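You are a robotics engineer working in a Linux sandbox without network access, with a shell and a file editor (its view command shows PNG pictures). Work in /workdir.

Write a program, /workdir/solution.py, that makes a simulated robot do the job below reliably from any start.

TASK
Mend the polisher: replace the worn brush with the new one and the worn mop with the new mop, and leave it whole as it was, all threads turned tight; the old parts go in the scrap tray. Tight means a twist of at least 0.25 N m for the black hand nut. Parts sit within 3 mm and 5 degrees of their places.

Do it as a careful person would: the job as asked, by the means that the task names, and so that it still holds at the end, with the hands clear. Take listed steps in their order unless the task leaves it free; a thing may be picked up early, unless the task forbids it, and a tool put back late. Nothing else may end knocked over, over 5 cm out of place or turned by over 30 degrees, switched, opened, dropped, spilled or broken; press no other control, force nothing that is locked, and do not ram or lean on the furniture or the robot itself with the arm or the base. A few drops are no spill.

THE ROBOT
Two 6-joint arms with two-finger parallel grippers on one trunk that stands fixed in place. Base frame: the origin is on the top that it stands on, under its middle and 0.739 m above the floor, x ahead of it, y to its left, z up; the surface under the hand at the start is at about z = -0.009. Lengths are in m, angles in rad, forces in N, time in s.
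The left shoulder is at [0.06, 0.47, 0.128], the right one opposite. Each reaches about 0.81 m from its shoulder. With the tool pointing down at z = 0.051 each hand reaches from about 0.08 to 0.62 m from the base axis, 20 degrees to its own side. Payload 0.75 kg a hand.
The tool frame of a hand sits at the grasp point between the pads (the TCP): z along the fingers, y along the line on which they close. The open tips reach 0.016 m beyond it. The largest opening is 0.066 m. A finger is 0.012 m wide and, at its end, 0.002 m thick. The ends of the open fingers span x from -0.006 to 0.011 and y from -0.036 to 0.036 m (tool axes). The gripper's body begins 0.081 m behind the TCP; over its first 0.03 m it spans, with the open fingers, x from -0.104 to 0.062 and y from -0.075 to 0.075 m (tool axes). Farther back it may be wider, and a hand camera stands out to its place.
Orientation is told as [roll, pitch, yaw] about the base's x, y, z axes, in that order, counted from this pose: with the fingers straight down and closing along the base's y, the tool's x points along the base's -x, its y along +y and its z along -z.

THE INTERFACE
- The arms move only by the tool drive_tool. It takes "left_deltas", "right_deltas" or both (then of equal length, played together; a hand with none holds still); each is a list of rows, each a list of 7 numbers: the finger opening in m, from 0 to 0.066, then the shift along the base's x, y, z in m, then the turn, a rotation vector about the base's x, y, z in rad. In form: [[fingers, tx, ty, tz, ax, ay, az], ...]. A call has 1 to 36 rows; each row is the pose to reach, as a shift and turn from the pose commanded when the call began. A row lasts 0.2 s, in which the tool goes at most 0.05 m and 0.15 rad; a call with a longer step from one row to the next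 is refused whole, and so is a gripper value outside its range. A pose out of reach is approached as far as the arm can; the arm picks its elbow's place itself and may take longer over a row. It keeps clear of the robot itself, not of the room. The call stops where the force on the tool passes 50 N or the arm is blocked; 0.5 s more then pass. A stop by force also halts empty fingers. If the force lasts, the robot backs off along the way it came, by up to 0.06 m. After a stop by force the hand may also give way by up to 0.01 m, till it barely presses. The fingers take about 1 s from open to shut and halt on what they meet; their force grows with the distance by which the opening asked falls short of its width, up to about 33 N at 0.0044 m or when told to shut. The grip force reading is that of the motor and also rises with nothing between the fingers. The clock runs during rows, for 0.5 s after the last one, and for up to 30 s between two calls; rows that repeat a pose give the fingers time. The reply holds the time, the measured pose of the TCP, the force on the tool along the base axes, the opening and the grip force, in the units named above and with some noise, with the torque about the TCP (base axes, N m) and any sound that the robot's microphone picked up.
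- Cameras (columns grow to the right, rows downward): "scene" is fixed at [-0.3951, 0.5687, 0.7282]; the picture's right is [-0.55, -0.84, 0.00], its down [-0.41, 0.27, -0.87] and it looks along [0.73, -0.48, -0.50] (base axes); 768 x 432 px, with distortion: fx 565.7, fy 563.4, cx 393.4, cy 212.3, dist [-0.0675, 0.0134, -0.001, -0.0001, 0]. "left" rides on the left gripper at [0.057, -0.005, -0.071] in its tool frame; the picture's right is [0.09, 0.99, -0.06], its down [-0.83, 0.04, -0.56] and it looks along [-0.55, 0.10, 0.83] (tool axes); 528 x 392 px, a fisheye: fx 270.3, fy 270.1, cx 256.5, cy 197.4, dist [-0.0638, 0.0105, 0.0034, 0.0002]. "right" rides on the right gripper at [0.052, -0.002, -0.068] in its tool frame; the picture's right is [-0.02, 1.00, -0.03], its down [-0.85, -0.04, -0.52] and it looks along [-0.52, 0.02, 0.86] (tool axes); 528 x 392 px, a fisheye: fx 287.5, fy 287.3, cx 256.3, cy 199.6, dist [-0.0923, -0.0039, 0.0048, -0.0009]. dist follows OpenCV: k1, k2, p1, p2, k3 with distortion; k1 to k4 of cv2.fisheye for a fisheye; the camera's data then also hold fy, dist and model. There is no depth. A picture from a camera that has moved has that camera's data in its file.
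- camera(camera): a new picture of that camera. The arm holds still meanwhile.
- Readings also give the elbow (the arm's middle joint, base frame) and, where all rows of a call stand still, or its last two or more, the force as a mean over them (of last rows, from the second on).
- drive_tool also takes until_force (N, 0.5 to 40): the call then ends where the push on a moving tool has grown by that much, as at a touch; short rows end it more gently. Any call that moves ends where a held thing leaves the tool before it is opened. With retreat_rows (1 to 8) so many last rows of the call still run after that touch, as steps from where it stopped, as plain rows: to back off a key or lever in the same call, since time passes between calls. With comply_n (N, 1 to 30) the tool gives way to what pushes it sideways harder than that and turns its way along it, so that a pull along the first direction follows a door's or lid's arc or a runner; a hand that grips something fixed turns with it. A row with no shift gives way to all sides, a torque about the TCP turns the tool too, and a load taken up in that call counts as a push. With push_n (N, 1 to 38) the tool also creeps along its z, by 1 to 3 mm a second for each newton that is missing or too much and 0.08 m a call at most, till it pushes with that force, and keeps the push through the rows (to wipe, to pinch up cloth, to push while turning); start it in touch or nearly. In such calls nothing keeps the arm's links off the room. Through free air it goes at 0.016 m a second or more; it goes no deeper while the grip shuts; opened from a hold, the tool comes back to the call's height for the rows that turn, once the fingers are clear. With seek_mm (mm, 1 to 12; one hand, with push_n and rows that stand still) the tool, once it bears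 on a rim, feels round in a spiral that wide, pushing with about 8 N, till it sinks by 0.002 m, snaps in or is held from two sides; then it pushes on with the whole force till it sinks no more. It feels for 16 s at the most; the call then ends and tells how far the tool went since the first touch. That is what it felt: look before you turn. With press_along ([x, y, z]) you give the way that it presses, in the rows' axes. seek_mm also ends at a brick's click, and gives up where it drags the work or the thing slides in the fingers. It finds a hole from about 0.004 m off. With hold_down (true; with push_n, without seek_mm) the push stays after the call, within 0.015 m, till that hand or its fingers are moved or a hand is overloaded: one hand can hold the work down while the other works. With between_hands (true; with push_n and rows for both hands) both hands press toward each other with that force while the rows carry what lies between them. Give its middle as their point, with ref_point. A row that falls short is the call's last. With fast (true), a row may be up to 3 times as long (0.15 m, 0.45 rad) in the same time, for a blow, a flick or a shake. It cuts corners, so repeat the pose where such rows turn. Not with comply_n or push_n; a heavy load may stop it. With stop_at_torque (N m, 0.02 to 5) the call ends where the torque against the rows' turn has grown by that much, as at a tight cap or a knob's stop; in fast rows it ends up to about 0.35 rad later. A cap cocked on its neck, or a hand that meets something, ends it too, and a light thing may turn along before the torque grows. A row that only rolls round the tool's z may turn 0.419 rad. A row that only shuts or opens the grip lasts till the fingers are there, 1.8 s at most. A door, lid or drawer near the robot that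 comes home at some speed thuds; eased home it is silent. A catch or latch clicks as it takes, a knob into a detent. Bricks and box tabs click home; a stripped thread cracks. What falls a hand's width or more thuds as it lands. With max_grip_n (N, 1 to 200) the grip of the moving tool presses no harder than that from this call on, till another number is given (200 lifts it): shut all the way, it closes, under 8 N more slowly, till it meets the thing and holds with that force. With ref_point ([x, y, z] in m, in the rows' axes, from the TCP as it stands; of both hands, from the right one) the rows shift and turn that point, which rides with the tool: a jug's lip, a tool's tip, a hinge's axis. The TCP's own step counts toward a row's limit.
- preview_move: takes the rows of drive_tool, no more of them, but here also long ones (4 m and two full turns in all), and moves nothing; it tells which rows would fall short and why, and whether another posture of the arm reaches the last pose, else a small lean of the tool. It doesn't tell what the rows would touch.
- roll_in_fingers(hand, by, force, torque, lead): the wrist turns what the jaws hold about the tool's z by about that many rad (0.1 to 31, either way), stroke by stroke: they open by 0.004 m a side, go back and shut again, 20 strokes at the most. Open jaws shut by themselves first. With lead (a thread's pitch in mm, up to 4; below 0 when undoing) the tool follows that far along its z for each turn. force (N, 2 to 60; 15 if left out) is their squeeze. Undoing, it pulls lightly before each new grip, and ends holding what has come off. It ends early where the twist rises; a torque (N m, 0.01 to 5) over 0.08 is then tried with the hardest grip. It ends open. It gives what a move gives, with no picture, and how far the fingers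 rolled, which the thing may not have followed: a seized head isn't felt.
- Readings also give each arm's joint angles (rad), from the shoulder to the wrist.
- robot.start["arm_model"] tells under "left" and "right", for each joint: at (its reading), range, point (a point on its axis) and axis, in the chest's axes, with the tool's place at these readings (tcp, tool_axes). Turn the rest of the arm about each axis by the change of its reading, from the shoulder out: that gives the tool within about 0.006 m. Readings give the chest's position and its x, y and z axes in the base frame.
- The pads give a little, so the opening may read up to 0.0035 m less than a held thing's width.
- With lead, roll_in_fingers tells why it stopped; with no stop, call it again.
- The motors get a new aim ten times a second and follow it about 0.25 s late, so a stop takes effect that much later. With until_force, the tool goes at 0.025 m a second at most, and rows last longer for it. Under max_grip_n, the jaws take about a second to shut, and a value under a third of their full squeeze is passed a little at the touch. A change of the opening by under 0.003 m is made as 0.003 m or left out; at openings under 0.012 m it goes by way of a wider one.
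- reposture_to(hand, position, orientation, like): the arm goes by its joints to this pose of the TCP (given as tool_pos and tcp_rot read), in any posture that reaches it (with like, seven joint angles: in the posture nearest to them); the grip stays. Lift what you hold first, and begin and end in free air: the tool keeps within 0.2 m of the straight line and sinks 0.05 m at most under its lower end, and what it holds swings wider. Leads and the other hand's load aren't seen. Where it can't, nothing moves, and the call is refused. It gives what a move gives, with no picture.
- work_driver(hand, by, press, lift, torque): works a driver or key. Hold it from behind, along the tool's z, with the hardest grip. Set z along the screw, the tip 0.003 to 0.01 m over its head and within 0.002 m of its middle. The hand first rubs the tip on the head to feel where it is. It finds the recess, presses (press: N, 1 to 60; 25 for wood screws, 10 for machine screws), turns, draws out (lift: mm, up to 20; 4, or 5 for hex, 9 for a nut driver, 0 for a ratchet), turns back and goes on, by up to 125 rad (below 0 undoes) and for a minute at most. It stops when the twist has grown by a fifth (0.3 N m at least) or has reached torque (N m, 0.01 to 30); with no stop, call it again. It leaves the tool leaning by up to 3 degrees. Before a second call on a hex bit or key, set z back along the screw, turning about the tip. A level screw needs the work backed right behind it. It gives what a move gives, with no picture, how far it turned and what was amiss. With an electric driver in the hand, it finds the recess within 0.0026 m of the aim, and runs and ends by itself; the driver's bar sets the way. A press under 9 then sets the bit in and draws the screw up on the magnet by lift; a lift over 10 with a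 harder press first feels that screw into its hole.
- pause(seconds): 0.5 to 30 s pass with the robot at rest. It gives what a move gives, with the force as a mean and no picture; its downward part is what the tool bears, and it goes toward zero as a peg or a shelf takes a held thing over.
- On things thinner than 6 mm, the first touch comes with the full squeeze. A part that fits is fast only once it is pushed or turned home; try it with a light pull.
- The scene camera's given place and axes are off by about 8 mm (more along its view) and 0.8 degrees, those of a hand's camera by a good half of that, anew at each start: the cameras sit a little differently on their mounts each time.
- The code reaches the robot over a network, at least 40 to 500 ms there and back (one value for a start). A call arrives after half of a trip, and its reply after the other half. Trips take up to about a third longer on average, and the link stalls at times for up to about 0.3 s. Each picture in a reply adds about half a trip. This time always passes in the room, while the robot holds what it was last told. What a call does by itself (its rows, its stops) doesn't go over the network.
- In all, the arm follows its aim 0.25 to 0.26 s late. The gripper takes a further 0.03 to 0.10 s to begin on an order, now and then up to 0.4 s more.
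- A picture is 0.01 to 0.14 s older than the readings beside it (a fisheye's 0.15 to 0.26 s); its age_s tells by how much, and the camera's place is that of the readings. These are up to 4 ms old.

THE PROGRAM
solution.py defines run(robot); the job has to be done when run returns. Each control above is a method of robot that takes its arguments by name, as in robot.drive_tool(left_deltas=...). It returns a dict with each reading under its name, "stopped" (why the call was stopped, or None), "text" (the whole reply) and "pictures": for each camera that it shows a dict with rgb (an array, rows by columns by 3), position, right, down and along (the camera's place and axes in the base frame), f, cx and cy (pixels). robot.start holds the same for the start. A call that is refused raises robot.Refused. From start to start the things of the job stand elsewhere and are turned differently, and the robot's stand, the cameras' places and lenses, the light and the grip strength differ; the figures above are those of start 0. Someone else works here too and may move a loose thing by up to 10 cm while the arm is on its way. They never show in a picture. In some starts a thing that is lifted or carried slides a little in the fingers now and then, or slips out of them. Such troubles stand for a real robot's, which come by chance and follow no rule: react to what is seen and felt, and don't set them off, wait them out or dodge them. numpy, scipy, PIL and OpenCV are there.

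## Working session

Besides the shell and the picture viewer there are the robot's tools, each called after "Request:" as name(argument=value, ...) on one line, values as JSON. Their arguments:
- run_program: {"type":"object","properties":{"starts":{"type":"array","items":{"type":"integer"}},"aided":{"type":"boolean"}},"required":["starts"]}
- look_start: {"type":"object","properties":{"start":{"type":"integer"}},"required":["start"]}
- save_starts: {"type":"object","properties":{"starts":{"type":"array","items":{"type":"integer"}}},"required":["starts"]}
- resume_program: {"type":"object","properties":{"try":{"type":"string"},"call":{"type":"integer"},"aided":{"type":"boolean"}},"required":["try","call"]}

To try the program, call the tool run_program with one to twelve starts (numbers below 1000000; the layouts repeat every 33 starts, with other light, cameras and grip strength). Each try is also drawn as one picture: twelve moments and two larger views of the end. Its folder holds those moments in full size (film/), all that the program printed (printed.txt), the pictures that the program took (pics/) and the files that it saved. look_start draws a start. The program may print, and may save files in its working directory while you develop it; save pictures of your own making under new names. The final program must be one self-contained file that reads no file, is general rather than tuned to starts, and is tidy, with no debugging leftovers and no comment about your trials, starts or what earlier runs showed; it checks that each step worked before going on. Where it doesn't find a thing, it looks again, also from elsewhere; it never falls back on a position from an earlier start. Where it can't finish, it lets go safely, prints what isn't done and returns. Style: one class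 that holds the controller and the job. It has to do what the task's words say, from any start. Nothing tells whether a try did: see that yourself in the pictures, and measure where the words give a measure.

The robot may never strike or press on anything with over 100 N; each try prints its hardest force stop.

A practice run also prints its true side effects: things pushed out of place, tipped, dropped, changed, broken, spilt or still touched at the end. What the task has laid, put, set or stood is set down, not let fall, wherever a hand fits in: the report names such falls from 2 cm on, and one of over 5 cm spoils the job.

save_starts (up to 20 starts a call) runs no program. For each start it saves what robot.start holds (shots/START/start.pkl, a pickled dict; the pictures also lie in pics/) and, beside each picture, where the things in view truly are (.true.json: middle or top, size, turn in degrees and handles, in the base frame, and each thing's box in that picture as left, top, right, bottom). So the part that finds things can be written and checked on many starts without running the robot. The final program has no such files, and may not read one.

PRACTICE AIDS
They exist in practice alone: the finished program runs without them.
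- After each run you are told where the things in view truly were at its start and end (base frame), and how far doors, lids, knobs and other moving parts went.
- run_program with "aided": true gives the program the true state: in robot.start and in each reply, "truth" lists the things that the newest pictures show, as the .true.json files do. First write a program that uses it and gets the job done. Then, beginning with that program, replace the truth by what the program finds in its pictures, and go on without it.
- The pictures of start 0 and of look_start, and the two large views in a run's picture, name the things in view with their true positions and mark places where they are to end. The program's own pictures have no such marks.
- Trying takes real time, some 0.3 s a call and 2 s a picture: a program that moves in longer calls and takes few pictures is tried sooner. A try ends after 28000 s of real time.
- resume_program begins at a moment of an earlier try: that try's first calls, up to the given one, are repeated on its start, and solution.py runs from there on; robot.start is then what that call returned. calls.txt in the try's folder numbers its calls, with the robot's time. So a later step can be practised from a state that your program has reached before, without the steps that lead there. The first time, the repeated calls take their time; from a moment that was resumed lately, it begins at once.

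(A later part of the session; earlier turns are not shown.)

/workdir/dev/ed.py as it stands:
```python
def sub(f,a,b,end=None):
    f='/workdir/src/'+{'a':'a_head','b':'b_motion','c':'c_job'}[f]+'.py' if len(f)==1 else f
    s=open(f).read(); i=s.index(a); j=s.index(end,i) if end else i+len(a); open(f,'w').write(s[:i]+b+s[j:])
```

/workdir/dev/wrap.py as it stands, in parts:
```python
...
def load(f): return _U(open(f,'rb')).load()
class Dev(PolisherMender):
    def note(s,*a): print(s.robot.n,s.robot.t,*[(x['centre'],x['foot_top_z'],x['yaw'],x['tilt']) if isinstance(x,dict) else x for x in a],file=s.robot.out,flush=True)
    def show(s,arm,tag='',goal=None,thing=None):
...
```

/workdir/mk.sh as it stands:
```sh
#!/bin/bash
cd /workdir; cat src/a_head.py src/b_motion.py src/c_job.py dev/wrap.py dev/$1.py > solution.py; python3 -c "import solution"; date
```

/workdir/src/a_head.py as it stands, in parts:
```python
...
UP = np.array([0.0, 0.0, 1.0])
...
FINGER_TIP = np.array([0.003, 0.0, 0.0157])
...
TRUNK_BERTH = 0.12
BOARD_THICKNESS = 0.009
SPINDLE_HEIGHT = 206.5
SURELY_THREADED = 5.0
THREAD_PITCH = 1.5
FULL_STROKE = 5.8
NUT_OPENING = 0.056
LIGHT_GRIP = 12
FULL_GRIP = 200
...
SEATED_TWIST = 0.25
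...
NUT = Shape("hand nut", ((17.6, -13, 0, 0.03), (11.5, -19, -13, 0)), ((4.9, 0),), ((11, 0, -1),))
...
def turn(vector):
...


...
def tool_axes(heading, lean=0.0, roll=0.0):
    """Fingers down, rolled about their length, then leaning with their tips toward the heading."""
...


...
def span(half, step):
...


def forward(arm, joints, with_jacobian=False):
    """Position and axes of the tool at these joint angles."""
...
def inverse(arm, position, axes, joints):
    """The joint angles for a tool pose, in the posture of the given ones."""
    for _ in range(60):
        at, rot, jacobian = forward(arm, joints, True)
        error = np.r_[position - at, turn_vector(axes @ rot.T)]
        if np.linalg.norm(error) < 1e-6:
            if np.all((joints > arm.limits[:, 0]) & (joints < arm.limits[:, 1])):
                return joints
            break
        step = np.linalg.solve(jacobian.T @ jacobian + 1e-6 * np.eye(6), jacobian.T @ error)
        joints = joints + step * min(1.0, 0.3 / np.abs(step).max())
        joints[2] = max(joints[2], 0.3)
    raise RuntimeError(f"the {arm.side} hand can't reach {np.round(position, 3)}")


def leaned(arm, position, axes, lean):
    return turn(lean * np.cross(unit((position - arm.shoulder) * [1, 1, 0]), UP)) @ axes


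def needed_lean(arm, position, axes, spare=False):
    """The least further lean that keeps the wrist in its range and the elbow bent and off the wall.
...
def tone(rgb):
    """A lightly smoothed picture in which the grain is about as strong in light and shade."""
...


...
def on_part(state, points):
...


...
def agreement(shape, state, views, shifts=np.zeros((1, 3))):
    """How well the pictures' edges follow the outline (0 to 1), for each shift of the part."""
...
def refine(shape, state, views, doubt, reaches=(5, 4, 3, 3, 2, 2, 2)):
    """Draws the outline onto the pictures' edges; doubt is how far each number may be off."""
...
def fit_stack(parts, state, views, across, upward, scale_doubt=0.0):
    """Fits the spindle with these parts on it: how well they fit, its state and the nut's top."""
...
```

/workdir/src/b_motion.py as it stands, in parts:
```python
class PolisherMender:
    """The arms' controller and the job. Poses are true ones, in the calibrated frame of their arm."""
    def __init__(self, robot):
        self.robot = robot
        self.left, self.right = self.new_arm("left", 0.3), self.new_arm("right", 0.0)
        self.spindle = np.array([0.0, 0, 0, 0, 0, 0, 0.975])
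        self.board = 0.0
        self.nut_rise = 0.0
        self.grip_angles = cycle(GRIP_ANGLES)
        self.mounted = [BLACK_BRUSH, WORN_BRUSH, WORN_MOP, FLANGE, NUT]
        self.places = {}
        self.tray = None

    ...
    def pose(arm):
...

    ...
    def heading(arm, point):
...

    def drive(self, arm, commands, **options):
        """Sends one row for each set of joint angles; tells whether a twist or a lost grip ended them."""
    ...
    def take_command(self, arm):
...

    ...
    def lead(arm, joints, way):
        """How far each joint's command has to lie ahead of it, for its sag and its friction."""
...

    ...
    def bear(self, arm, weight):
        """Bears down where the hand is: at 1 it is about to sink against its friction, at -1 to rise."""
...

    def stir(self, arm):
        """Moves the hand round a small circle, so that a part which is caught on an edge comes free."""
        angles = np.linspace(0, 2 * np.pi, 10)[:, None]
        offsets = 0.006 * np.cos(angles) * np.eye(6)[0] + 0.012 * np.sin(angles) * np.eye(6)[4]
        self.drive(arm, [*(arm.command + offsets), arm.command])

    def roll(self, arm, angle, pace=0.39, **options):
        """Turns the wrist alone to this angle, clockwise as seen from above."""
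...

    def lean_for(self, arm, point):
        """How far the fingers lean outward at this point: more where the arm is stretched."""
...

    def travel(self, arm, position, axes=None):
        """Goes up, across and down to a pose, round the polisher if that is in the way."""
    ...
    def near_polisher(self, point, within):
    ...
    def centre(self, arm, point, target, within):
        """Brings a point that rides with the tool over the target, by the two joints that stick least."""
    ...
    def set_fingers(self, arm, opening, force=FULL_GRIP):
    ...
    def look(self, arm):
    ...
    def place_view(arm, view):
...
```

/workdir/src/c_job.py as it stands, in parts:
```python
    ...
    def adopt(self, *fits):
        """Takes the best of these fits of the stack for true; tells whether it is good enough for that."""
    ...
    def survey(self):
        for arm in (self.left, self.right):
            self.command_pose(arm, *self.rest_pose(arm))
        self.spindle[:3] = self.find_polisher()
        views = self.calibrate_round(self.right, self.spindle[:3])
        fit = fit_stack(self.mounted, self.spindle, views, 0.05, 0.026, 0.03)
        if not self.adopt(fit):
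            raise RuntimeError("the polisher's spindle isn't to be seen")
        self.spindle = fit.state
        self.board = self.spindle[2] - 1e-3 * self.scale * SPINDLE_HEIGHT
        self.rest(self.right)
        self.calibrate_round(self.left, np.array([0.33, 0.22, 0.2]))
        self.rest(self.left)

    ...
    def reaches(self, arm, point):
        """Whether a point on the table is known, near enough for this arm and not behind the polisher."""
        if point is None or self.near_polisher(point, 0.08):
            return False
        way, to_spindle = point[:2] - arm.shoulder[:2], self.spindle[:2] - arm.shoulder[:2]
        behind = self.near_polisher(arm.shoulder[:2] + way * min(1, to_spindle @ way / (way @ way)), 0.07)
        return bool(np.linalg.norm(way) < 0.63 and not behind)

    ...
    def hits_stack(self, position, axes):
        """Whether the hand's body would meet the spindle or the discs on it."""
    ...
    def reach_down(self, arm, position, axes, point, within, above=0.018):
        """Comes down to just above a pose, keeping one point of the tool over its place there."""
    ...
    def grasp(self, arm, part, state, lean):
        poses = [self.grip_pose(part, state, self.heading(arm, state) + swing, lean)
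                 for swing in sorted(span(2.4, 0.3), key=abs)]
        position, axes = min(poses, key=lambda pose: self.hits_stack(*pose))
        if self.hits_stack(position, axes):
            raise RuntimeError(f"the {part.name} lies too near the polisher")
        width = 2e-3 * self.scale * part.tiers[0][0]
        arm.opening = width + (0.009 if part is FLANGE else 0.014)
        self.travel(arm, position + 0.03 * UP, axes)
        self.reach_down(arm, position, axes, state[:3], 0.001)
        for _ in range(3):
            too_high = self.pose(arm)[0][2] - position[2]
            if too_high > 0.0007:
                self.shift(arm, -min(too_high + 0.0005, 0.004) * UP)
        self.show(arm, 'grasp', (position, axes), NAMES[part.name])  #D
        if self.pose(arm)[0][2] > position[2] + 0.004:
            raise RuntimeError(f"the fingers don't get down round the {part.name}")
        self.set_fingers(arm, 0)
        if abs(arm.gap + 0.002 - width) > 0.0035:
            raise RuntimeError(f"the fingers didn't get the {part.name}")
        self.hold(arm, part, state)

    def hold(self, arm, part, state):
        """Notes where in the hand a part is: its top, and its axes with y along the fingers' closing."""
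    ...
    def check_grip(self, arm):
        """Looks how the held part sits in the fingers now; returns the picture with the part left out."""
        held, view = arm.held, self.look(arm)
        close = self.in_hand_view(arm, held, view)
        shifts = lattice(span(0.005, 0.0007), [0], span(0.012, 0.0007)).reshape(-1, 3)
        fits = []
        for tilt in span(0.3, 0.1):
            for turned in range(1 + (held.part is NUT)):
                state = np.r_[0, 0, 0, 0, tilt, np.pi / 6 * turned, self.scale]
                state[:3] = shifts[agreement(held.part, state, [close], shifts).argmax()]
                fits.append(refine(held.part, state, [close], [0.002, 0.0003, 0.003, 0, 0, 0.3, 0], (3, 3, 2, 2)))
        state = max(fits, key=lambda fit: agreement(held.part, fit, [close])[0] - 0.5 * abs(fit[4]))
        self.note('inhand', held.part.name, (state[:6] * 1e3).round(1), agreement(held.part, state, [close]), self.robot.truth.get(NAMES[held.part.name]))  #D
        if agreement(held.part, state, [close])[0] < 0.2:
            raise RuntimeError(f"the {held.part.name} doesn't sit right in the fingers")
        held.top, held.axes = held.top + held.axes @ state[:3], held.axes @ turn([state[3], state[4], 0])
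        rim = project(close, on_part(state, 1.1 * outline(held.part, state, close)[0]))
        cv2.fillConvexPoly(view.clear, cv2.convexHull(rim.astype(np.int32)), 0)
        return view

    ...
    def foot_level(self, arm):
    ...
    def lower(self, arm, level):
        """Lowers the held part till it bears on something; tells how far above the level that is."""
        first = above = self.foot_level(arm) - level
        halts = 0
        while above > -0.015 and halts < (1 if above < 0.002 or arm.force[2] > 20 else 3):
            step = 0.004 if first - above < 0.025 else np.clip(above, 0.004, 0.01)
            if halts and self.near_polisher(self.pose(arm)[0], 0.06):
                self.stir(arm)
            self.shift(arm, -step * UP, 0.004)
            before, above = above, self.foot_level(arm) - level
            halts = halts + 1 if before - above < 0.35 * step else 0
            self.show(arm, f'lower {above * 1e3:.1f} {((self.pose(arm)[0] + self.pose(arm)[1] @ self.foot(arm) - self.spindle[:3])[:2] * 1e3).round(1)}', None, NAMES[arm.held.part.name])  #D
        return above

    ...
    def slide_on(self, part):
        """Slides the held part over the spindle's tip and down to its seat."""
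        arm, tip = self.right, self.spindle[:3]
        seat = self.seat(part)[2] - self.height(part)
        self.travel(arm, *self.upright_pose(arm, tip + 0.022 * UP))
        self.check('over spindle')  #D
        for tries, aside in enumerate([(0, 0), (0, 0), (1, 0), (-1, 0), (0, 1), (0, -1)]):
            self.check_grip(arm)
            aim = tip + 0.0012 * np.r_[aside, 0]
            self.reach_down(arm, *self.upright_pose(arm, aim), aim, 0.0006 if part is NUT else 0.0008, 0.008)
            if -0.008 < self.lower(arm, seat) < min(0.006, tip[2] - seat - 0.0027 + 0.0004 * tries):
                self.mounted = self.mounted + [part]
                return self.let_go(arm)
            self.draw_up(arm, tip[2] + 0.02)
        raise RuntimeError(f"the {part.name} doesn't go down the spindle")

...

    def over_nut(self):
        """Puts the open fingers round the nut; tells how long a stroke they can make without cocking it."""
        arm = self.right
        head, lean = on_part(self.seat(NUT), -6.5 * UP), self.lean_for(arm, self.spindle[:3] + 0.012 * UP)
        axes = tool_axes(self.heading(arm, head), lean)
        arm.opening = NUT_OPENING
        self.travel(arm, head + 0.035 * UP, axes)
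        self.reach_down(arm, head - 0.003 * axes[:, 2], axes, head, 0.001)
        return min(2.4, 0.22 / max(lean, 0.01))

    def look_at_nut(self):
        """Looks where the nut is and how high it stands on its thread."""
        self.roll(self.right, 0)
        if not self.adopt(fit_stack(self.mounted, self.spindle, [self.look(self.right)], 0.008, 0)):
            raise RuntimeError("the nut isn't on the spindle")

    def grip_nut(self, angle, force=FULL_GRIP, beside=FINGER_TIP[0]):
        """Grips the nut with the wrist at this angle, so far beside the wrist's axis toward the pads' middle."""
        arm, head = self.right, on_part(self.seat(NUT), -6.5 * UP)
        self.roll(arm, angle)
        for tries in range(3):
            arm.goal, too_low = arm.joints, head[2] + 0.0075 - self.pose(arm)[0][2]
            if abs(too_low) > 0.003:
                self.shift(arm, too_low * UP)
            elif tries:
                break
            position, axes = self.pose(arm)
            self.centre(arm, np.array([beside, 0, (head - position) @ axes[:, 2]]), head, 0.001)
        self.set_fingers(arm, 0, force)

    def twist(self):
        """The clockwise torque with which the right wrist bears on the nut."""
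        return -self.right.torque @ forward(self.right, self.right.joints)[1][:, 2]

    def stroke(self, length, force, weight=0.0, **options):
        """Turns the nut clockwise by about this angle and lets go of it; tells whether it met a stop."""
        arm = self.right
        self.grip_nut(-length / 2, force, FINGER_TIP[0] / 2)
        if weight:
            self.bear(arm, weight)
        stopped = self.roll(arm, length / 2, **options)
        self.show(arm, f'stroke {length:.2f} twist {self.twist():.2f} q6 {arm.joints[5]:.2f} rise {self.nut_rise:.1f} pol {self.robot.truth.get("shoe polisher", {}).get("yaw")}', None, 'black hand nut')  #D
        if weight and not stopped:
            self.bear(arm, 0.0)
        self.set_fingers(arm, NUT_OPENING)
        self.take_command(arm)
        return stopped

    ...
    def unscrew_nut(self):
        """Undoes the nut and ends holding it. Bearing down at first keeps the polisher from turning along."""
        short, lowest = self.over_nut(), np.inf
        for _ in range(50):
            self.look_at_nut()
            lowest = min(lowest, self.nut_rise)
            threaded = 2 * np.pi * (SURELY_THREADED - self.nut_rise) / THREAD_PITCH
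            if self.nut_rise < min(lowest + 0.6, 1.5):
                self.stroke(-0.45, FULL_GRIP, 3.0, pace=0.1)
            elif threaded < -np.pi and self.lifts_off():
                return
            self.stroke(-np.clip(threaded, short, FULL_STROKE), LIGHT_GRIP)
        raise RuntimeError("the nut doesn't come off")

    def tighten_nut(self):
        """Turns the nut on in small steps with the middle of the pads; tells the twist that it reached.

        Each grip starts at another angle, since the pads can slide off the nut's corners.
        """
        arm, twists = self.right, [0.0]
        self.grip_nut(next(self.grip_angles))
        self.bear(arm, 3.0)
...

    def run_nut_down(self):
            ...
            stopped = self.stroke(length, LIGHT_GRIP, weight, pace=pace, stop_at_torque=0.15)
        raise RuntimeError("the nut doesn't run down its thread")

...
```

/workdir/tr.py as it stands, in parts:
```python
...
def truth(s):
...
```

```bash
cd /workdir && python3 - <<'E'
import sys; sys.path.insert(0,'dev')
from ed import sub
sub('a','THREAD_PITCH = 1.5\n','OFF_THE_THREAD = 8.0\nTHREAD_PITCH = 1.5\n')
sub('b','''        self.nut_rise = 0.0
''','''        self.nut_rise = 0.0
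        self.elbow = 0.0
''')
sub('b','0.006 * np.cos(angles) * np.eye(6)[0] + 0.012 * np.sin(angles)','0.022 * np.cos(angles) * np.eye(6)[0] + 0.022 * np.sin(angles)')
sub('b','''        """Moves the hand round a small circle, so that a part which is caught on an edge comes free."""
        angles = np.linspace(0, 2 * np.pi, 10)[:, None]
        offsets = 0.022 * np.cos(angles) * np.eye(6)[0] + 0.022 * np.sin(angles) * np.eye(6)[4]
''','''        """Presses lightly to each side in turn, so that a part which is caught on an edge comes free."""
        angles = np.linspace(0, 2 * np.pi, 10)[:, None]
        offsets = 0.022 * (np.cos(angles) * np.eye(6)[0] + np.sin(angles) * np.eye(6)[4])
''')
sub('c','''        fit = fit_stack(self.mounted, self.spindle, views, 0.05, 0.026, 0.03)
''','''        rough = fit_stack(self.mounted, self.spindle, views, 0.05, 0.026, 0.03)
        fit = max((fit_stack(self.mounted, np.r_[rough.state[:6], scale], views, 0.004, 0.008, 0.03)
                   for scale in rough.state[6] + span(0.04, 0.02)), key=lambda other: other.score)
''')
sub('c','''        """Whether a point on the table is known, near enough for this arm and not behind the polisher."""
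        if point is None or self.near_polisher(point, 0.08):
''','''        """Whether a point is known, on the clear table, near enough for this arm and not behind the polisher."""
        if point is None or point[0] > CLEAR_DEPTH or self.near_polisher(point, 0.08):
''')
sub('a','BOARD_THICKNESS =','CLEAR_DEPTH = 0.53\nBOARD_THICKNESS =')
sub('c','''        position, axes = min(poses, key=lambda pose: self.hits_stack(*pose))
''','''        position, axes = min(poses, key=lambda pose: self.hits_stack(*pose) + abs(needed_lean(arm, *pose, spare=True)))
''')
sub('c','''        fits = []
        for tilt in span(0.3, 0.1):''','''        fits = []
        for turned in range(1 + (held.part is NUT)):
            state = np.r_[np.zeros(5), np.pi / 6 * turned, self.scale]
            state[:3] = shifts[agreement(held.part, state, [close], shifts).argmax()]
            fits.append(refine(held.part, state, [close], [0.002, 0.0003, 0.003, 0, 0, 0.3, 0], (3, 3, 2, 2)))
        state = max(fits, key=lambda fit: agreement(held.part, fit, [close])[0])
''',"        self.note('inhand'")
sub('c','''        held.top, held.axes = held.top + held.axes @ state[:3], held.axes @ turn([state[3], state[4], 0])
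''','''        held.top = held.top + held.axes @ state[:3]
''')
sub('c','if halts and self.near_polisher(self.pose(arm)[0], 0.06):','if halts and 0.01 < self.spindle[2] - self.foot_level(arm) < 0.1:')
sub('c','''        arm, tip = self.right, self.spindle[:3]
        seat =''','''        arm, tip, self.nut_rise = self.right, self.spindle[:3], OFF_THE_THREAD
        seat =''')
sub('c','0.0027 + 0.0004 * tries','0.0027 + 0.0002 * tries')
sub('c','''    def over_nut(self):''','''    def over_nut(self):
        """Puts the open fingers round the nut; tells how long a stroke they can make without cocking it."""
        arm, spot = self.right, self.spindle[:3] + 0.012 * UP
        lean = self.lean_for(arm, spot)
        axes = tool_axes(self.heading(arm, spot), lean)
        arm.opening = NUT_OPENING
        self.travel(arm, spot + 0.025 * UP, axes)
        self.reach_down(arm, spot - 0.003 * UP, axes, self.spindle[:3], 0.001)
        self.elbow = arm.joints[2]
        self.look_at_nut()
        return min(2.4, 0.22 / max(lean, 0.01))

    def look_at_nut(self):
        """Looks where the nut is and how high it stands on its thread."""
        self.roll(self.right, 0)
        views, stacks = [self.look(self.right)], (self.mounted, self.mounted[:-1])
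        found = self.adopt(*(fit_stack(parts, self.spindle, views, 0.008, 0) for parts in stacks))
        if not found or NUT not in self.mounted:
            raise RuntimeError("the nut isn't on the spindle")

    def raise_hand(self, by):
        """Raises the hand at the nut by the shoulder alone, so that the elbow keeps its bend."""
        arm = self.right
        step = by / forward(arm, arm.joints, True)[2][2, 1] * np.eye(6)[1]
        arm.goal = np.r_[arm.joints[:2], self.elbow, arm.joints[3:]] + step
        way = np.sign(step) * (abs(by) > 0.002)
        self.drive(arm, [arm.goal + self.lead(arm, arm.goal, pushing * way) for pushing in (1, 1, 1, 1, 0)])

    def grip_nut(self, angle, force=FULL_GRIP, beside=FINGER_TIP[0]):
        """Grips the nut with the wrist at this angle, so far beside the wrist's axis toward the pads' middle."""
        arm, head = self.right, on_part(self.seat(NUT), -6.5 * UP)
        level = head[2] + 0.0075
        self.roll(arm, angle)
        for _ in range(4):
            self.raise_hand(level - self.pose(arm)[0][2])
            position, axes = self.pose(arm)
            self.centre(arm, np.array([beside, 0, (head - position) @ axes[:, 2]]), head, 0.001)
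            if abs(level - self.pose(arm)[0][2]) < 0.003:
                break
        self.set_fingers(arm, 0, force)

    def release_nut(self):
        arm = self.right
        if arm.command_known:
            self.bear(arm, 0.2)
        self.set_fingers(arm, NUT_OPENING)
        self.take_command(arm)
        self.look_at_nut()

    def twist(self):
        """The clockwise torque with which the right wrist bears on the nut."""
        return -self.right.torque @ forward(self.right, self.right.joints)[1][:, 2]

    def stroke(self, length, force=LIGHT_GRIP, weight=0.0, **options):
        """Grips the nut and turns it clockwise by about this angle; tells whether it met a stop."""
        arm = self.right
        self.grip_nut(-length / 2, force, FINGER_TIP[0] / 2)
        if weight:
            self.bear(arm, weight)
        stopped = self.roll(arm, length / 2, **options)  #D
        self.show(arm, f'stroke {length:.2f} twist {self.twist():.2f} q6 {arm.joints[5]:.2f} rise {self.nut_rise:.1f} pol {self.robot.truth.get("shoe polisher", {}).get("yaw")}', None, 'black hand nut')  #D
        return stopped  #D
        return self.roll(arm, length / 2, **options)

    def lifts_off(self):
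        """Pulls lightly at the gripped nut; tells whether it comes."""
        arm = self.right
        self.set_fingers(arm, 0)
        self.hold(arm, NUT, self.seat(NUT))
        level = self.pose(arm)[0][2]
        self.raise_hand(0.011)
        self.note('pull', 1e3 * (self.pose(arm)[0][2] - level), self.robot.truth.get('black hand nut'), self.robot.truth.get('worn mop'))  #D
        return self.pose(arm)[0][2] > level + 0.003

    def unscrew_nut(self):
        """Undoes the nut and ends holding it. Bearing down at first keeps the polisher from turning along."""
        short, lowest = self.over_nut(), np.inf
        for _ in range(60):
            lowest = min(lowest, self.nut_rise)
            if self.nut_rise < min(lowest + 0.6, 1.5):
                self.stroke(-0.45, FULL_GRIP, 3.0, pace=0.1)
                self.release_nut()
            threaded = 2 * np.pi * (SURELY_THREADED - self.nut_rise) / THREAD_PITCH
            self.stroke(-np.clip(threaded, short, FULL_STROKE))
            if threaded - short < -np.pi and self.lifts_off():
                return
            self.release_nut()
        raise RuntimeError("the nut doesn't come off")

''','''    def tighten_nut(self):''')
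sub('c','''        self.bear(arm, 0.0)
        self.set_fingers(arm, NUT_OPENING)
        self.look_at_nut()
        return np.convolve''','''        self.release_nut()
        return np.convolve''')
sub('c','''        for _ in range(50):
            self.look_at_nut()
            rises.append''','''        for _ in range(60):
            rises.append(self.nut_rise)
            if rises[-1] < 1.5 and (stopped or rises[-1] > rises[-3] - 0.4) and self.tighten_nut() > SEATED_TWIST:
                return
            if rises[-1] > max(rises[2] - 1.2, SURELY_THREADED):
                if stopped:
                    self.stroke(-short, weight=1.0)
                    self.release_nut()
                length, weight, pace = short, 1.3, 0.2
            elif rises[-1] > 2.3:
                length, weight, pace = FULL_STROKE, 0.0, 0.39
            else:
                length, weight, pace = 2.7, 0.0, 0.08
            stopped = self.stroke(length, weight=weight, pace=pace, stop_at_torque=0.15)
            self.release_nut()
''','''        raise RuntimeError("the nut doesn't run down''')
E
./mk.sh x7; cat > dev/ln.py <<'E'
# nut / no nut scores on the single views at the nut
import sys,glob; sys.path.insert(0,'/workdir/dev')
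from ov import *
for run in sorted(sum((glob.glob(f'/workdir/runs/{g}*') for g in sys.argv[1:]),[])):
    L=load(run+'/log.pkl'); S=[]
    for v in L['views']:
        if {'face_nut','look_at_nut'}&set(v['by']):
            v=SimpleNamespace(**v); v.tone=tone(v.rgb); v=PolisherMender.place_view(L['state']['right'],v)
            S.append([v.n]+[fit_stack(p,v.spindle.copy(),[v],.008,0).score for p in (v.mounted,v.mounted[:-1])])
    S=np.array(S); d=S[:,1]-S[:,2]; print(run[-11:],len(S),'with',S[:,1].min().round(2),'margin',np.sort(d)[:4].round(2),flush=True)
E
timeout 500 python3 dev/ln.py 032 031_start{50,56,62,35}
```

```text
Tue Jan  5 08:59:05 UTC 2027
031_start35 25 with 0.5 margin [0.21 0.21 0.23 0.23]
031_start50 38 with 0.57 margin [0.27 0.29 0.3  0.3 ]
031_start56 41 with 0.61 margin [0.23 0.24 0.25 0.28]
031_start62 42 with 0.23 margin [0.07 0.26 0.27 0.3 ]
032_start48 34 with 0.58 margin [0.25 0.25 0.29 0.3 ]
032_start65 37 with 0.62 margin [0.27 0.27 0.28 0.29]
032_start66 33 with 0.55 margin [0.2  0.25 0.28 0.29]
032_start67 24 with 0.51 margin [0.19 0.24 0.24 0.28]
032_start83 39 with 0.58 margin [0.29 0.3  0.31 0.32]
032_start89 47 with 0.32 margin [0.02 0.04 0.06 0.08]
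032_start95 21 with 0.57 margin [0.28 0.29 0.32 0.33]
032_start96 11 with 0.22 margin [-0.36 -0.25  0.28  0.36]
```

```bash
cd /workdir && wc -l src/*.py && cat src/a_head.py
```

```text
  452 src/a_head.py
  275 src/b_motion.py
  644 src/c_job.py
 1371 total
"""Mends the polisher: swaps its worn brush and mop for new ones and tightens the hand nut.

Each arm first calibrates its joints and its camera from a few pictures. Parts are then found
by fitting their outlines to the pictures. The right hand does all the work at the spindle; the
left hand brings the new parts to a free place on the table that both can reach.
"""
from dataclasses import dataclass
from itertools import cycle
from types import SimpleNamespace

import cv2
import numpy as np
from scipy.spatial.transform import Rotation

UP = np.array([0.0, 0.0, 1.0])
FINGERS_DOWN = np.diag([-1.0, 1.0, -1.0])
JOINTS = [0, 1, 3, 4, 5, 6]
DEAD_BAND = np.array([1.8, 3.0, 4.0, 2.0, 2.0, 1.0]) * 1e-3
LOAD_BAND = np.array([0.0, 16.0, 10.0, 0.0, 0.0, 0.0]) * 1e-3
SAG = np.array([0.0, -30.0, -28.0, 0.0, 0.0, 0.0]) * 1e-3
LEAST_STEP = np.array([0.5, 2.0, 2.0, 1.5, 1.0, 1.0]) * 1e-3
WIDE_OPEN = 0.066
FINGER_TIP = np.array([0.003, 0.0, 0.0157])
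TIP_HALF_WIDTH = 0.005
WRIST_TO_TCP = 0.2
ARM_LENGTH = 0.6057
ELBOW_RADIUS = 0.32
ELBOW_ANGLE = 0.275
ELBOW_ROOM = 0.066
MOST_WRIST_BEND = 2.13
HAND_BODY = np.array([[-0.107, -0.078, -0.25], [0.068, 0.078, -0.075]])
CARRY_HEIGHT = 0.1
POLISHER_BERTH = 0.19
TRUNK_BERTH = 0.12
CLEAR_DEPTH = 0.53
BOARD_THICKNESS = 0.009
SPINDLE_HEIGHT = 206.5
SURELY_THREADED = 5.0
OFF_THE_THREAD = 8.0
THREAD_PITCH = 1.5
FULL_STROKE = 5.8
NUT_OPENING = 0.056
LIGHT_GRIP = 12
FULL_GRIP = 200
GRIP_ANGLES = (-0.28, -0.05, 0.18, -0.2, 0.03)
SEATED_TWIST = 0.25
LEAST_TWIST = 0.35
FIRM_TWIST = 0.44
TIGHT_TWIST = 0.52
MOST_TRIES = 8


@dataclass(eq=False)
class Shape:
    """A round part in mm at scale 1, with z = 0 at its top.

    A tier is a cylinder (radius, bottom, top, depth of its six lobes), and a ring is a further
    visible circle (radius, z). A mark (radius, z, weight) is a circle that is redder or, with a
    weight below 0, less red than the rest; together the marks are at least as red as the tint.
    Tiers that belong to the cover only hide the part.
    """
    name: str
    tiers: tuple
    rings: tuple = ()
    marks: tuple = ()
    tint: float = -0.16
    cover: tuple = ()

    @property
    def height(self):
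        return -self.tiers[-1][1]

    @property
    def radius(self):
        return max(tier[0] for tier in self.tiers)

    def raised(self, by):
        return Shape(self.name, tuple((r, low + by, high + by, lobes) for r, low, high, lobes in self.tiers),
                     tuple((r, z + by) for r, z in self.rings))


SPINDLE = Shape("spindle", ((3.9, -1.5, 0, 0), (4.8, -19, -2.5, 0), (5.6, -90, -21, 0)))
NUT = Shape("hand nut", ((17.6, -13, 0, 0.03), (11.5, -19, -13, 0)), ((4.9, 0),), ((11, 0, -1),))
FLANGE = Shape("flange", ((13.15, -9.5, 0, 0), (20.5, -12, -9.5, 0)), ((6, 0),), NUT.marks)
NEW_MOP = Shape("new mop", ((15.5, -11.6, 0, 0), (47.3, -30, -12, 0)), ((6, 0), (21.2, -11.6)),
                ((18.4, -11.6, 1), (34, -12, -1)), 0.25)
WORN_MOP = Shape("worn mop", (NEW_MOP.tiers[0], (41.8, -30, -12, 0)), NEW_MOP.rings, NEW_MOP.marks, 0.15)
NEW_BRUSH = Shape("new brush", ((15.5, -12, 0, 0), (45.8, -34, -13.5, 0)), ((6, 0), (26.9, -12)),
                  ((36, -13.5, 1), (21, -12, -0.5), (65, -34, -0.5)), 0.12)
WORN_BRUSH = Shape("worn brush", (NEW_BRUSH.tiers[0], (39, -34, -13.5, 0)), NEW_BRUSH.rings)
BLACK_BRUSH = Shape("black brush", NEW_BRUSH.tiers, NEW_BRUSH.rings)
LOOK_ALIKES = ((NUT, FLANGE), (NEW_MOP, WORN_MOP), (NEW_BRUSH, WORN_BRUSH))
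STACK_BOTTOM = -124.5
TRAY_SIZE = np.array([0.25, 0.13])
PARKING = {NUT: (0.115, -0.185), FLANGE: (0.115, -0.115)}
HANDOVER = (0.125, 0.02)


def stack_top(parts):
    return STACK_BOTTOM + sum(part.height for part in parts)


def stack_of(parts):
    """The spindle with the upper two of these parts, as one shape with z = 0 at the spindle's tip."""
    layers = [SPINDLE] + [part.raised(stack_top(parts[:k + 1])) for k, part in enumerate(parts)][-2:]
    return Shape("polisher", sum((layer.tiers for layer in layers), ()), sum((layer.rings for layer in layers), ()))


def unit(v):
    return v / np.maximum(np.linalg.norm(v, axis=-1, keepdims=True), 1e-12)


def turn(vector):
    return cv2.Rodrigues(np.asarray(vector, float))[0]


def turn_vector(matrix):
    return Rotation.from_matrix(matrix).as_rotvec()


def turn_onto(a, b):
    """The smallest rotation that takes direction a to direction b."""
    axis = np.cross(a, b)
    return turn(unit(axis) * np.arctan2(np.linalg.norm(axis), np.dot(a, b)))


def orthonormal(columns):
    u, _, v = np.linalg.svd(np.array(columns, float).T)
    return u @ v


def tool_axes(heading, lean=0.0, roll=0.0):
    """Fingers down, rolled about their length, then leaning with their tips toward the heading."""
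    return turn(heading * UP) @ turn([0, -lean, 0]) @ turn(roll * UP) @ FINGERS_DOWN


def kept_off(point, middle, berth):
    """The point, moved straight away from the middle if it is nearer than the berth."""
    return middle + unit(point - middle) * max(np.linalg.norm(point - middle), berth)


def lattice(*axes):
    return np.stack(np.meshgrid(*axes, indexing="ij"), -1)


def span(half, step):
    count = int(round(half / step))
    return np.arange(-count, count + 1) * step


def forward(arm, joints, with_jacobian=False):
    """Position and axes of the tool at these joint angles."""
    rot, shift, axes, points = np.eye(3), arm.chest, [], []
    for axis, point, angle in zip(arm.axes, arm.points, joints - arm.model_joints):
        axes.append(rot @ axis)
        points.append(rot @ point + shift)
        step = turn(axis * angle)
        shift = shift + rot @ (point - step @ point)
        rot = rot @ step
    pose = rot @ arm.model_tcp + shift, rot @ arm.model_axes
    if with_jacobian:
        return *pose, np.hstack([np.cross(axes, pose[0] - np.array(points)), axes]).T
    return pose


def inverse(arm, position, axes, joints):
    """The joint angles for a tool pose, in the posture of the given ones."""
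    for _ in range(60):
        at, rot, jacobian = forward(arm, joints, True)
        error = np.r_[position - at, turn_vector(axes @ rot.T)]
        if np.linalg.norm(error) < 1e-6:
            if np.all((joints > arm.limits[:, 0]) & (joints < arm.limits[:, 1])):
                return joints
            break
        step = np.linalg.solve(jacobian.T @ jacobian + 1e-6 * np.eye(6), jacobian.T @ error)
        joints = joints + step * min(1.0, 0.3 / np.abs(step).max())
        joints[2] = max(joints[2], 0.3)
    raise RuntimeError(f"the {arm.side} hand can't reach {np.round(position, 3)}")


def leaned(arm, position, axes, lean):
    return turn(lean * np.cross(unit((position - arm.shoulder) * [1, 1, 0]), UP)) @ axes


def needed_lean(arm, position, axes, spare=False):
    """The least further lean that keeps the wrist in its range and the elbow bent and off the wall.

    With room to spare, the elbow is also bent enough for the hand to hold still.
    """
    for lean in sorted(span(0.8, 0.005), key=abs):
        along = leaned(arm, position, axes, lean)[:, 2]
        wrist = position - WRIST_TO_TCP * along - arm.shoulder
        reach = np.linalg.norm(wrist)
        if reach < ARM_LENGTH - 0.005 - 0.013 * spare:
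            fold = np.arccos(reach / ARM_LENGTH)
            slope = np.arcsin(wrist[2] / reach) + fold + ELBOW_ANGLE
            elbow = arm.shoulder[1] + ELBOW_RADIUS * np.cos(slope) * unit(wrist[:2])[1]
            bend = np.arccos(wrist @ along / reach) - fold
            if elbow > -abs(arm.shoulder[1]) - ELBOW_ROOM + 0.004 * spare and bend < MOST_WRIST_BEND - 0.03 * spare:
                return lean
    raise RuntimeError(f"the {arm.side} hand can't reach {np.round(position, 3)}")


def in_steps(start, poses, pace):
    """Poses a row apart on the straight ways from the start through the given ones."""
    steps = []
    for (at, rot), (position, axes) in zip([start] + poses, poses):
        shift, twist = position - at, turn_vector(axes @ rot.T)
        count = int(max(np.linalg.norm(shift) / pace, np.linalg.norm(twist) / 0.1) + 0.999)
        steps += [(at + part * shift, turn(part * twist) @ rot) for part in np.linspace(0, 1, count + 1)[1:]]
    return steps or [start]


def with_halfway_rows(arm, commands):
    """The commands, with one more halfway wherever a step is too long for a row."""
    rows = []
    for last, command in zip([arm.command] + commands, commands):
        (at, rot), (position, axes) = forward(arm, last), forward(arm, command)
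        shift = np.linalg.norm(position - at)
        if shift > 0.045 or shift > 0.001 and np.linalg.norm(turn_vector(axes @ rot.T)) > 0.14:
            rows.append((last + command) / 2)
        rows.append(command)
    return rows


def fisheye_gain(lens, angle):
    k, square = lens["dist"], angle * angle
    return 1 + square * (k[0] + square * (k[1] + square * (k[2] + square * k[3])))


def project(view, points):
    lens, local = view.lens, (points - view.eye) @ view.axes
    radius = np.hypot(local[..., 0], local[..., 1]) + 1e-12
    angle = np.minimum(np.arctan2(radius, local[..., 2]), 1.5)
    spread = (angle * fisheye_gain(lens, angle) / radius)[..., None]
    return local[..., :2] * spread * [lens["f"], lens["fy"]] + [lens["cx"], lens["cy"]]


def sight_lines(lens, pixels):
    """Unit rays through these pixels, in the camera's axes."""
    flat = (pixels - [lens["cx"], lens["cy"]]) / [lens["f"], lens["fy"]]
    angle = radius = np.linalg.norm(flat, axis=-1, keepdims=True)
    for _ in range(12):
        angle = radius / fisheye_gain(lens, angle)
    return np.concatenate([unit(flat) * np.sin(angle), np.cos(angle)], -1)


def sample(image, pixels, mode=cv2.INTER_LINEAR):
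    return cv2.remap(image, pixels.astype(np.float32), None, mode)


def tone(rgb):
    """A lightly smoothed picture in which the grain is about as strong in light and shade."""
    return cv2.GaussianBlur(16 * np.sqrt(rgb.astype(np.float32) + 4), (0, 0), 0.9)


def redness(colours):
    return np.log((colours[..., 0] + 6) / (colours[..., 1] + 6))


def edge_field(image):
    """Per pixel, the doubled angle of the edge's normal as a vector up to 1 long."""
    soft = cv2.GaussianBlur(image, (0, 0), 0.8)
    gx, gy = cv2.Sobel(soft, -1, 1, 0) / 8, cv2.Sobel(soft, -1, 0, 1) / 8
    xx, yy, xy = (gx * gx).sum(2), (gy * gy).sum(2), (gx * gy).sum(2)
    return np.dstack([xx - yy, 2 * xy]) / (xx + yy + 16)[..., None]


def edge_normals(view, points, tangents):
    pixels = project(view, points)
    return pixels, unit(project(view, points + 1e-4 * tangents) - pixels)[..., ::-1] * [1, -1]


def nearest_edges(view, pixels, normals, reach):
    """How far along each normal the picture's edge lies, and how much to trust it."""
    steps = np.arange(-reach - 1, reach + 1.01, 0.25)
    line = pixels[:, None] + normals[:, None] * steps[:, None]
    profile = sample(view.tone, line, cv2.INTER_CUBIC)
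    slope = np.linalg.norm(profile[:, 4:] - profile[:, :-4], axis=2)
    peaks = slope[:, 1:-1] * (slope[:, 1:-1] > slope[:, :-2]) * (slope[:, 1:-1] >= slope[:, 2:])
    steps = steps[3:-3]
    best = (np.sqrt(peaks) / (1 + (steps / reach) ** 2)).argmax(1)
    strength = peaks[np.arange(len(best)), best] ** 2
    return steps[best], strength / (strength + 25) * sample(view.clear, line, cv2.INTER_NEAREST).min(1)


def circle(radius, z, lobes=0.0):
    angles = np.linspace(0, 2 * np.pi, 48, endpoint=False)
    radii = radius * (1 + lobes * np.cos(6 * angles))
    points = np.c_[radii * np.cos(angles), radii * np.sin(angles), np.full(48, z)]
    return points, unit(np.roll(points, -1, 0) - np.roll(points, 1, 0))


def part_axes(state):
    """A part's state is its top's middle (3), its tilt (2), its turn and its scale."""
    return turn([state[3], state[4], 0]) @ turn(state[5] * UP)


def on_part(state, points):
    return state[:3] + 1e-3 * state[6] * np.asarray(points) @ part_axes(state).T


def outline(shape, state, view):
    """Points on the shape's edges that it doesn't hide from the camera, and their tangents."""
    eye = (view.eye - state[:3]) @ part_axes(state) / (1e-3 * state[6])
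    curves = [circle(*ring) for ring in shape.rings]
    for radius, bottom, top, lobes in shape.tiers:
        curves += [circle(radius, bottom, lobes), circle(radius, top, lobes)]
        rim = curves[-1][0][:, :2]
        side = unit(rim - eye[:2]) @ [eye[1], -eye[0]]
        heights = np.linspace(bottom, top, max(6, int((top - bottom) / 2)))[1:-1, None]
        if np.hypot(*eye[:2]) > 1.5 * radius:
            curves += [(np.r_[rim[k], 0] + heights * UP, UP + 0 * heights)
                       for k in (side.argmin(), side.argmax())]
    points, tangents = (np.concatenate(column) for column in zip(*curves))
    ray = eye - points
    rise = np.where(np.abs(ray[:, 2]) < 1e-6, 1e-6, ray[:, 2])
    closest = -(points[:, :2] * ray[:, :2]).sum(1) / (ray[:, :2] ** 2).sum(1)
    seen = np.ones(len(points), bool)
    for radius, bottom, top, lobes in shape.tiers + shape.cover:
        ends = (np.array([[bottom], [top]]) - 0.2 - points[:, 2]) / rise
        first, last = np.maximum(ends.min(0), 0), ends.max(0)
        passing = points + ray * np.clip(closest, first, last)[:, None]
        seen &= (last <= first) | (np.hypot(passing[:, 0], passing[:, 1]) > radius * (0.99 - lobes))
    return points[seen], tangents[seen] @ part_axes(state).T


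def agreement(shape, state, views, shifts=np.zeros((1, 3))):
    """How well the pictures' edges follow the outline (0 to 1), for each shift of the part."""
    total, shown, count = 0.0, 0.0, 0
    for view in views:
        points, tangents = (column[::2] for column in outline(shape, state, view))
        points = on_part(state, points)
        x, y = edge_normals(view, points, tangents)[1].T
        pixels = project(view, points + shifts[:, None])
        field = sample(view.field, pixels)
        total = total + field[..., 0] @ (x * x - y * y) + field[..., 1] @ (2 * x * y)
        shown = shown + sample(view.clear, pixels, cv2.INTER_NEAREST).sum(1)
        count += len(points)
    return total / np.maximum(shown, 0.6 * count)


def colouring(shape, state, views, shifts=np.zeros((1, 3))):
    """How plainly the pictures show the shape's coloured marks, for each shift of the part."""
    total = np.zeros(len(shifts))
    for radius, z, weight in shape.marks:
        points = on_part(state, circle(radius, z)[0][::3]) + shifts[:, None]
        colours, shown = map(np.array, zip(*(plan_view(view, points) for view in views)))
        total += weight * (redness(colours) * shown).sum((0, 2)) / np.maximum(shown.sum((0, 2)), 8)
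    return total


def best_shift(shape, state, views, across, upward, step):
    shifts = lattice(span(across, step), span(across, step), span(upward, step)).reshape(-1, 3)
    scores = [agreement(shape, state, views, some) + 0.3 * colouring(shape, state, views, some)
              for some in np.array_split(shifts, len(shifts) // 4000 + 1)]
    return state + np.r_[shifts[np.concatenate(scores).argmax()], np.zeros(4)]


def refine(shape, state, views, doubt, reaches=(5, 4, 3, 3, 2, 2, 2)):
    """Draws the outline onto the pictures' edges; doubt is how far each number may be off."""
    first, doubt = state, np.asarray(doubt) + 1e-7
    for reach in reaches:
        matrix, vector = np.eye(7), (first - state) / doubt
        for view in views:
            points, tangents = outline(shape, state, view)
            pixels, normals = edge_normals(view, on_part(state, points), tangents)
            error, trust = nearest_edges(view, pixels, normals, reach)
            slopes = np.array([((project(view, on_part(state + nudge, points)) - pixels) * normals).sum(1)
                               for nudge in np.diag(1e-3 * doubt)]) * 1e3
            weighted = slopes * trust / (1 + (error / (0.35 * reach)) ** 2)
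            matrix, vector = matrix + weighted @ slopes.T, vector + weighted @ error
        state = state + doubt * np.linalg.solve(matrix, vector)
    return state


def fit_stack(parts, state, views, across, upward, scale_doubt=0.0):
    """Fits the spindle with these parts on it: how well they fit, its state and the nut's top."""
    shape, top = stack_of([part for part in parts if part is not NUT]), stack_top(parts)
    shape.cover = NUT.raised(top + 3).tiers * (NUT in parts)
    state = best_shift(shape, state, views[::1 + len(views) // 4], across, upward, 0.002)
    state = refine(shape, state, views, [0.01, 0.01, 0.3 * upward, 0, 0, 0, scale_doubt])
    fit = SimpleNamespace(parts=parts, state=state, score=agreement(shape, state, views)[0])
    if NUT in parts:
        seated = np.r_[on_part(state, top * UP), 0, 0, 0, state[6]]
        rises, turns = np.arange(-2, 18, 0.5)[:, None] * 1e-3 * UP, np.arange(8) * np.pi / 24
        scores = np.array([agreement(NUT, seated + yaw * np.eye(7)[5], views, rises) for yaw in turns])
        yaw, rise = np.unravel_index(scores.argmax(), scores.shape)
        nut = refine(NUT, seated + np.r_[rises[rise], 0, 0, turns[yaw], 0], views,
                     [0, 0, 0.002, 0, 0, 0.1, 0], (3, 2, 2))
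        fit.score = min(fit.score, agreement(NUT, nut, views)[0])
        fit.nut_top, state[5] = nut[2], nut[5]
        fit.nut = agreement(NUT, nut, views)[0]  #D
    return fit


def finger_edges(gap):
    """Points and tangents on the outline of the finger ends, in tool axes."""
    corner = np.array([-1.9, 0, 15.7])
    lines = [(corner, [7.9, 0, 15.7], 8), (corner, [-6.9, 0, -14.3], 12),
             ([7.9, 2.1, 15.7], [13.1, 12.4, -9.3], 12)]
    points = np.concatenate([np.linspace(a, b, n + 4)[2:-2] for a, b, n in lines]) * 1e-3 + [0, gap / 2, 0]
    tangents = np.concatenate([np.tile(unit(np.subtract(b, a)), (n, 1)) for a, b, n in lines])
    return np.r_[points, points * [1, -1, 1]], np.r_[tangents, tangents * [1, -1, 1]]


def unhidden(camera, gap, size):
    """Marks the pixels inside the lens's circle that the fingers don't cover."""
    clear = np.zeros(size, np.uint8)
    cv2.circle(clear, (int(camera.lens["cx"]), int(camera.lens["cy"])), 262, 1, -1)
    clear[:3] = clear[-3:] = clear[:, :3] = clear[:, -3:] = 0
    finger = np.array([[-3, 0, 16.5], [9, 0, 16.5], [9, 3.5, 16.5], [19, 24, -30], [24, 45, -40],
                       [-9, 0, -20], [-14, 0, -60], [-14, 45, -60]]) * 1e-3 + [0, gap / 2 - 0.0005, 0]
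    for side in (1, -1):
        corners = project(camera, finger * [1, side, 1]).round().astype(np.int32)
        cv2.fillConvexPoly(clear, cv2.convexHull(corners), 0)
    return clear


def matched_rays(views):
    """For each spot that two pictures share: both pictures' numbers, both rays and a weight."""
    finder = cv2.SIFT_create(1200, contrastThreshold=0.015, enable_precise_upscale=True)
    spots, matches = [], []
    for view in views:
        keys, looks = finder.detectAndCompute(cv2.cvtColor(view.rgb, cv2.COLOR_RGB2GRAY), view.clear)
        spots.append((keys, np.sqrt(looks / looks.sum(1, keepdims=True))) if len(keys) > 1 else None)
    for a, b in zip(*np.tril_indices(len(views), -1)):
        if spots[a] and spots[b]:
            for best, second in cv2.BFMatcher().knnMatch(spots[a][1], spots[b][1], k=2):
                here, there = spots[a][0][best.queryIdx], spots[b][0][best.trainIdx]
                if best.distance < 0.8 * second.distance and np.hypot(*np.subtract(here.pt, there.pt)) > 5:
                    matches.append((a, b, here.pt, there.pt, 1 / np.hypot(1, here.size / 6)))
    if len(matches) < 100:
        raise RuntimeError("the pictures show too little to calibrate the arm")
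    a, b, here, there, weight = map(np.array, zip(*matches))
    return a, b, sight_lines(views[0].lens, here), sight_lines(views[0].lens, there), weight


def plan_view(view, points):
    """The colours that the picture shows at these points, and which of them it does show."""
    pixels = project(view, points)
    return sample(view.tone, pixels) ** 2 / 256, sample(view.clear, pixels, cv2.INTER_NEAREST) > 0


def crispness(view, ground):
    """How crisp an edge the picture shows at each point of a grid, or -1 where it shows nothing."""
    colours, shown = plan_view(view, ground)
    shade = np.log(colours + 6)
    detail = np.linalg.norm(cv2.GaussianBlur(shade, (0, 0), 0.6) - cv2.GaussianBlur(shade, (0, 0), 1.3), axis=2)
    return np.where(cv2.erode(shown * 1.0, np.ones((9, 9))), cv2.GaussianBlur(detail, (0, 0), 0.8), -1)
```

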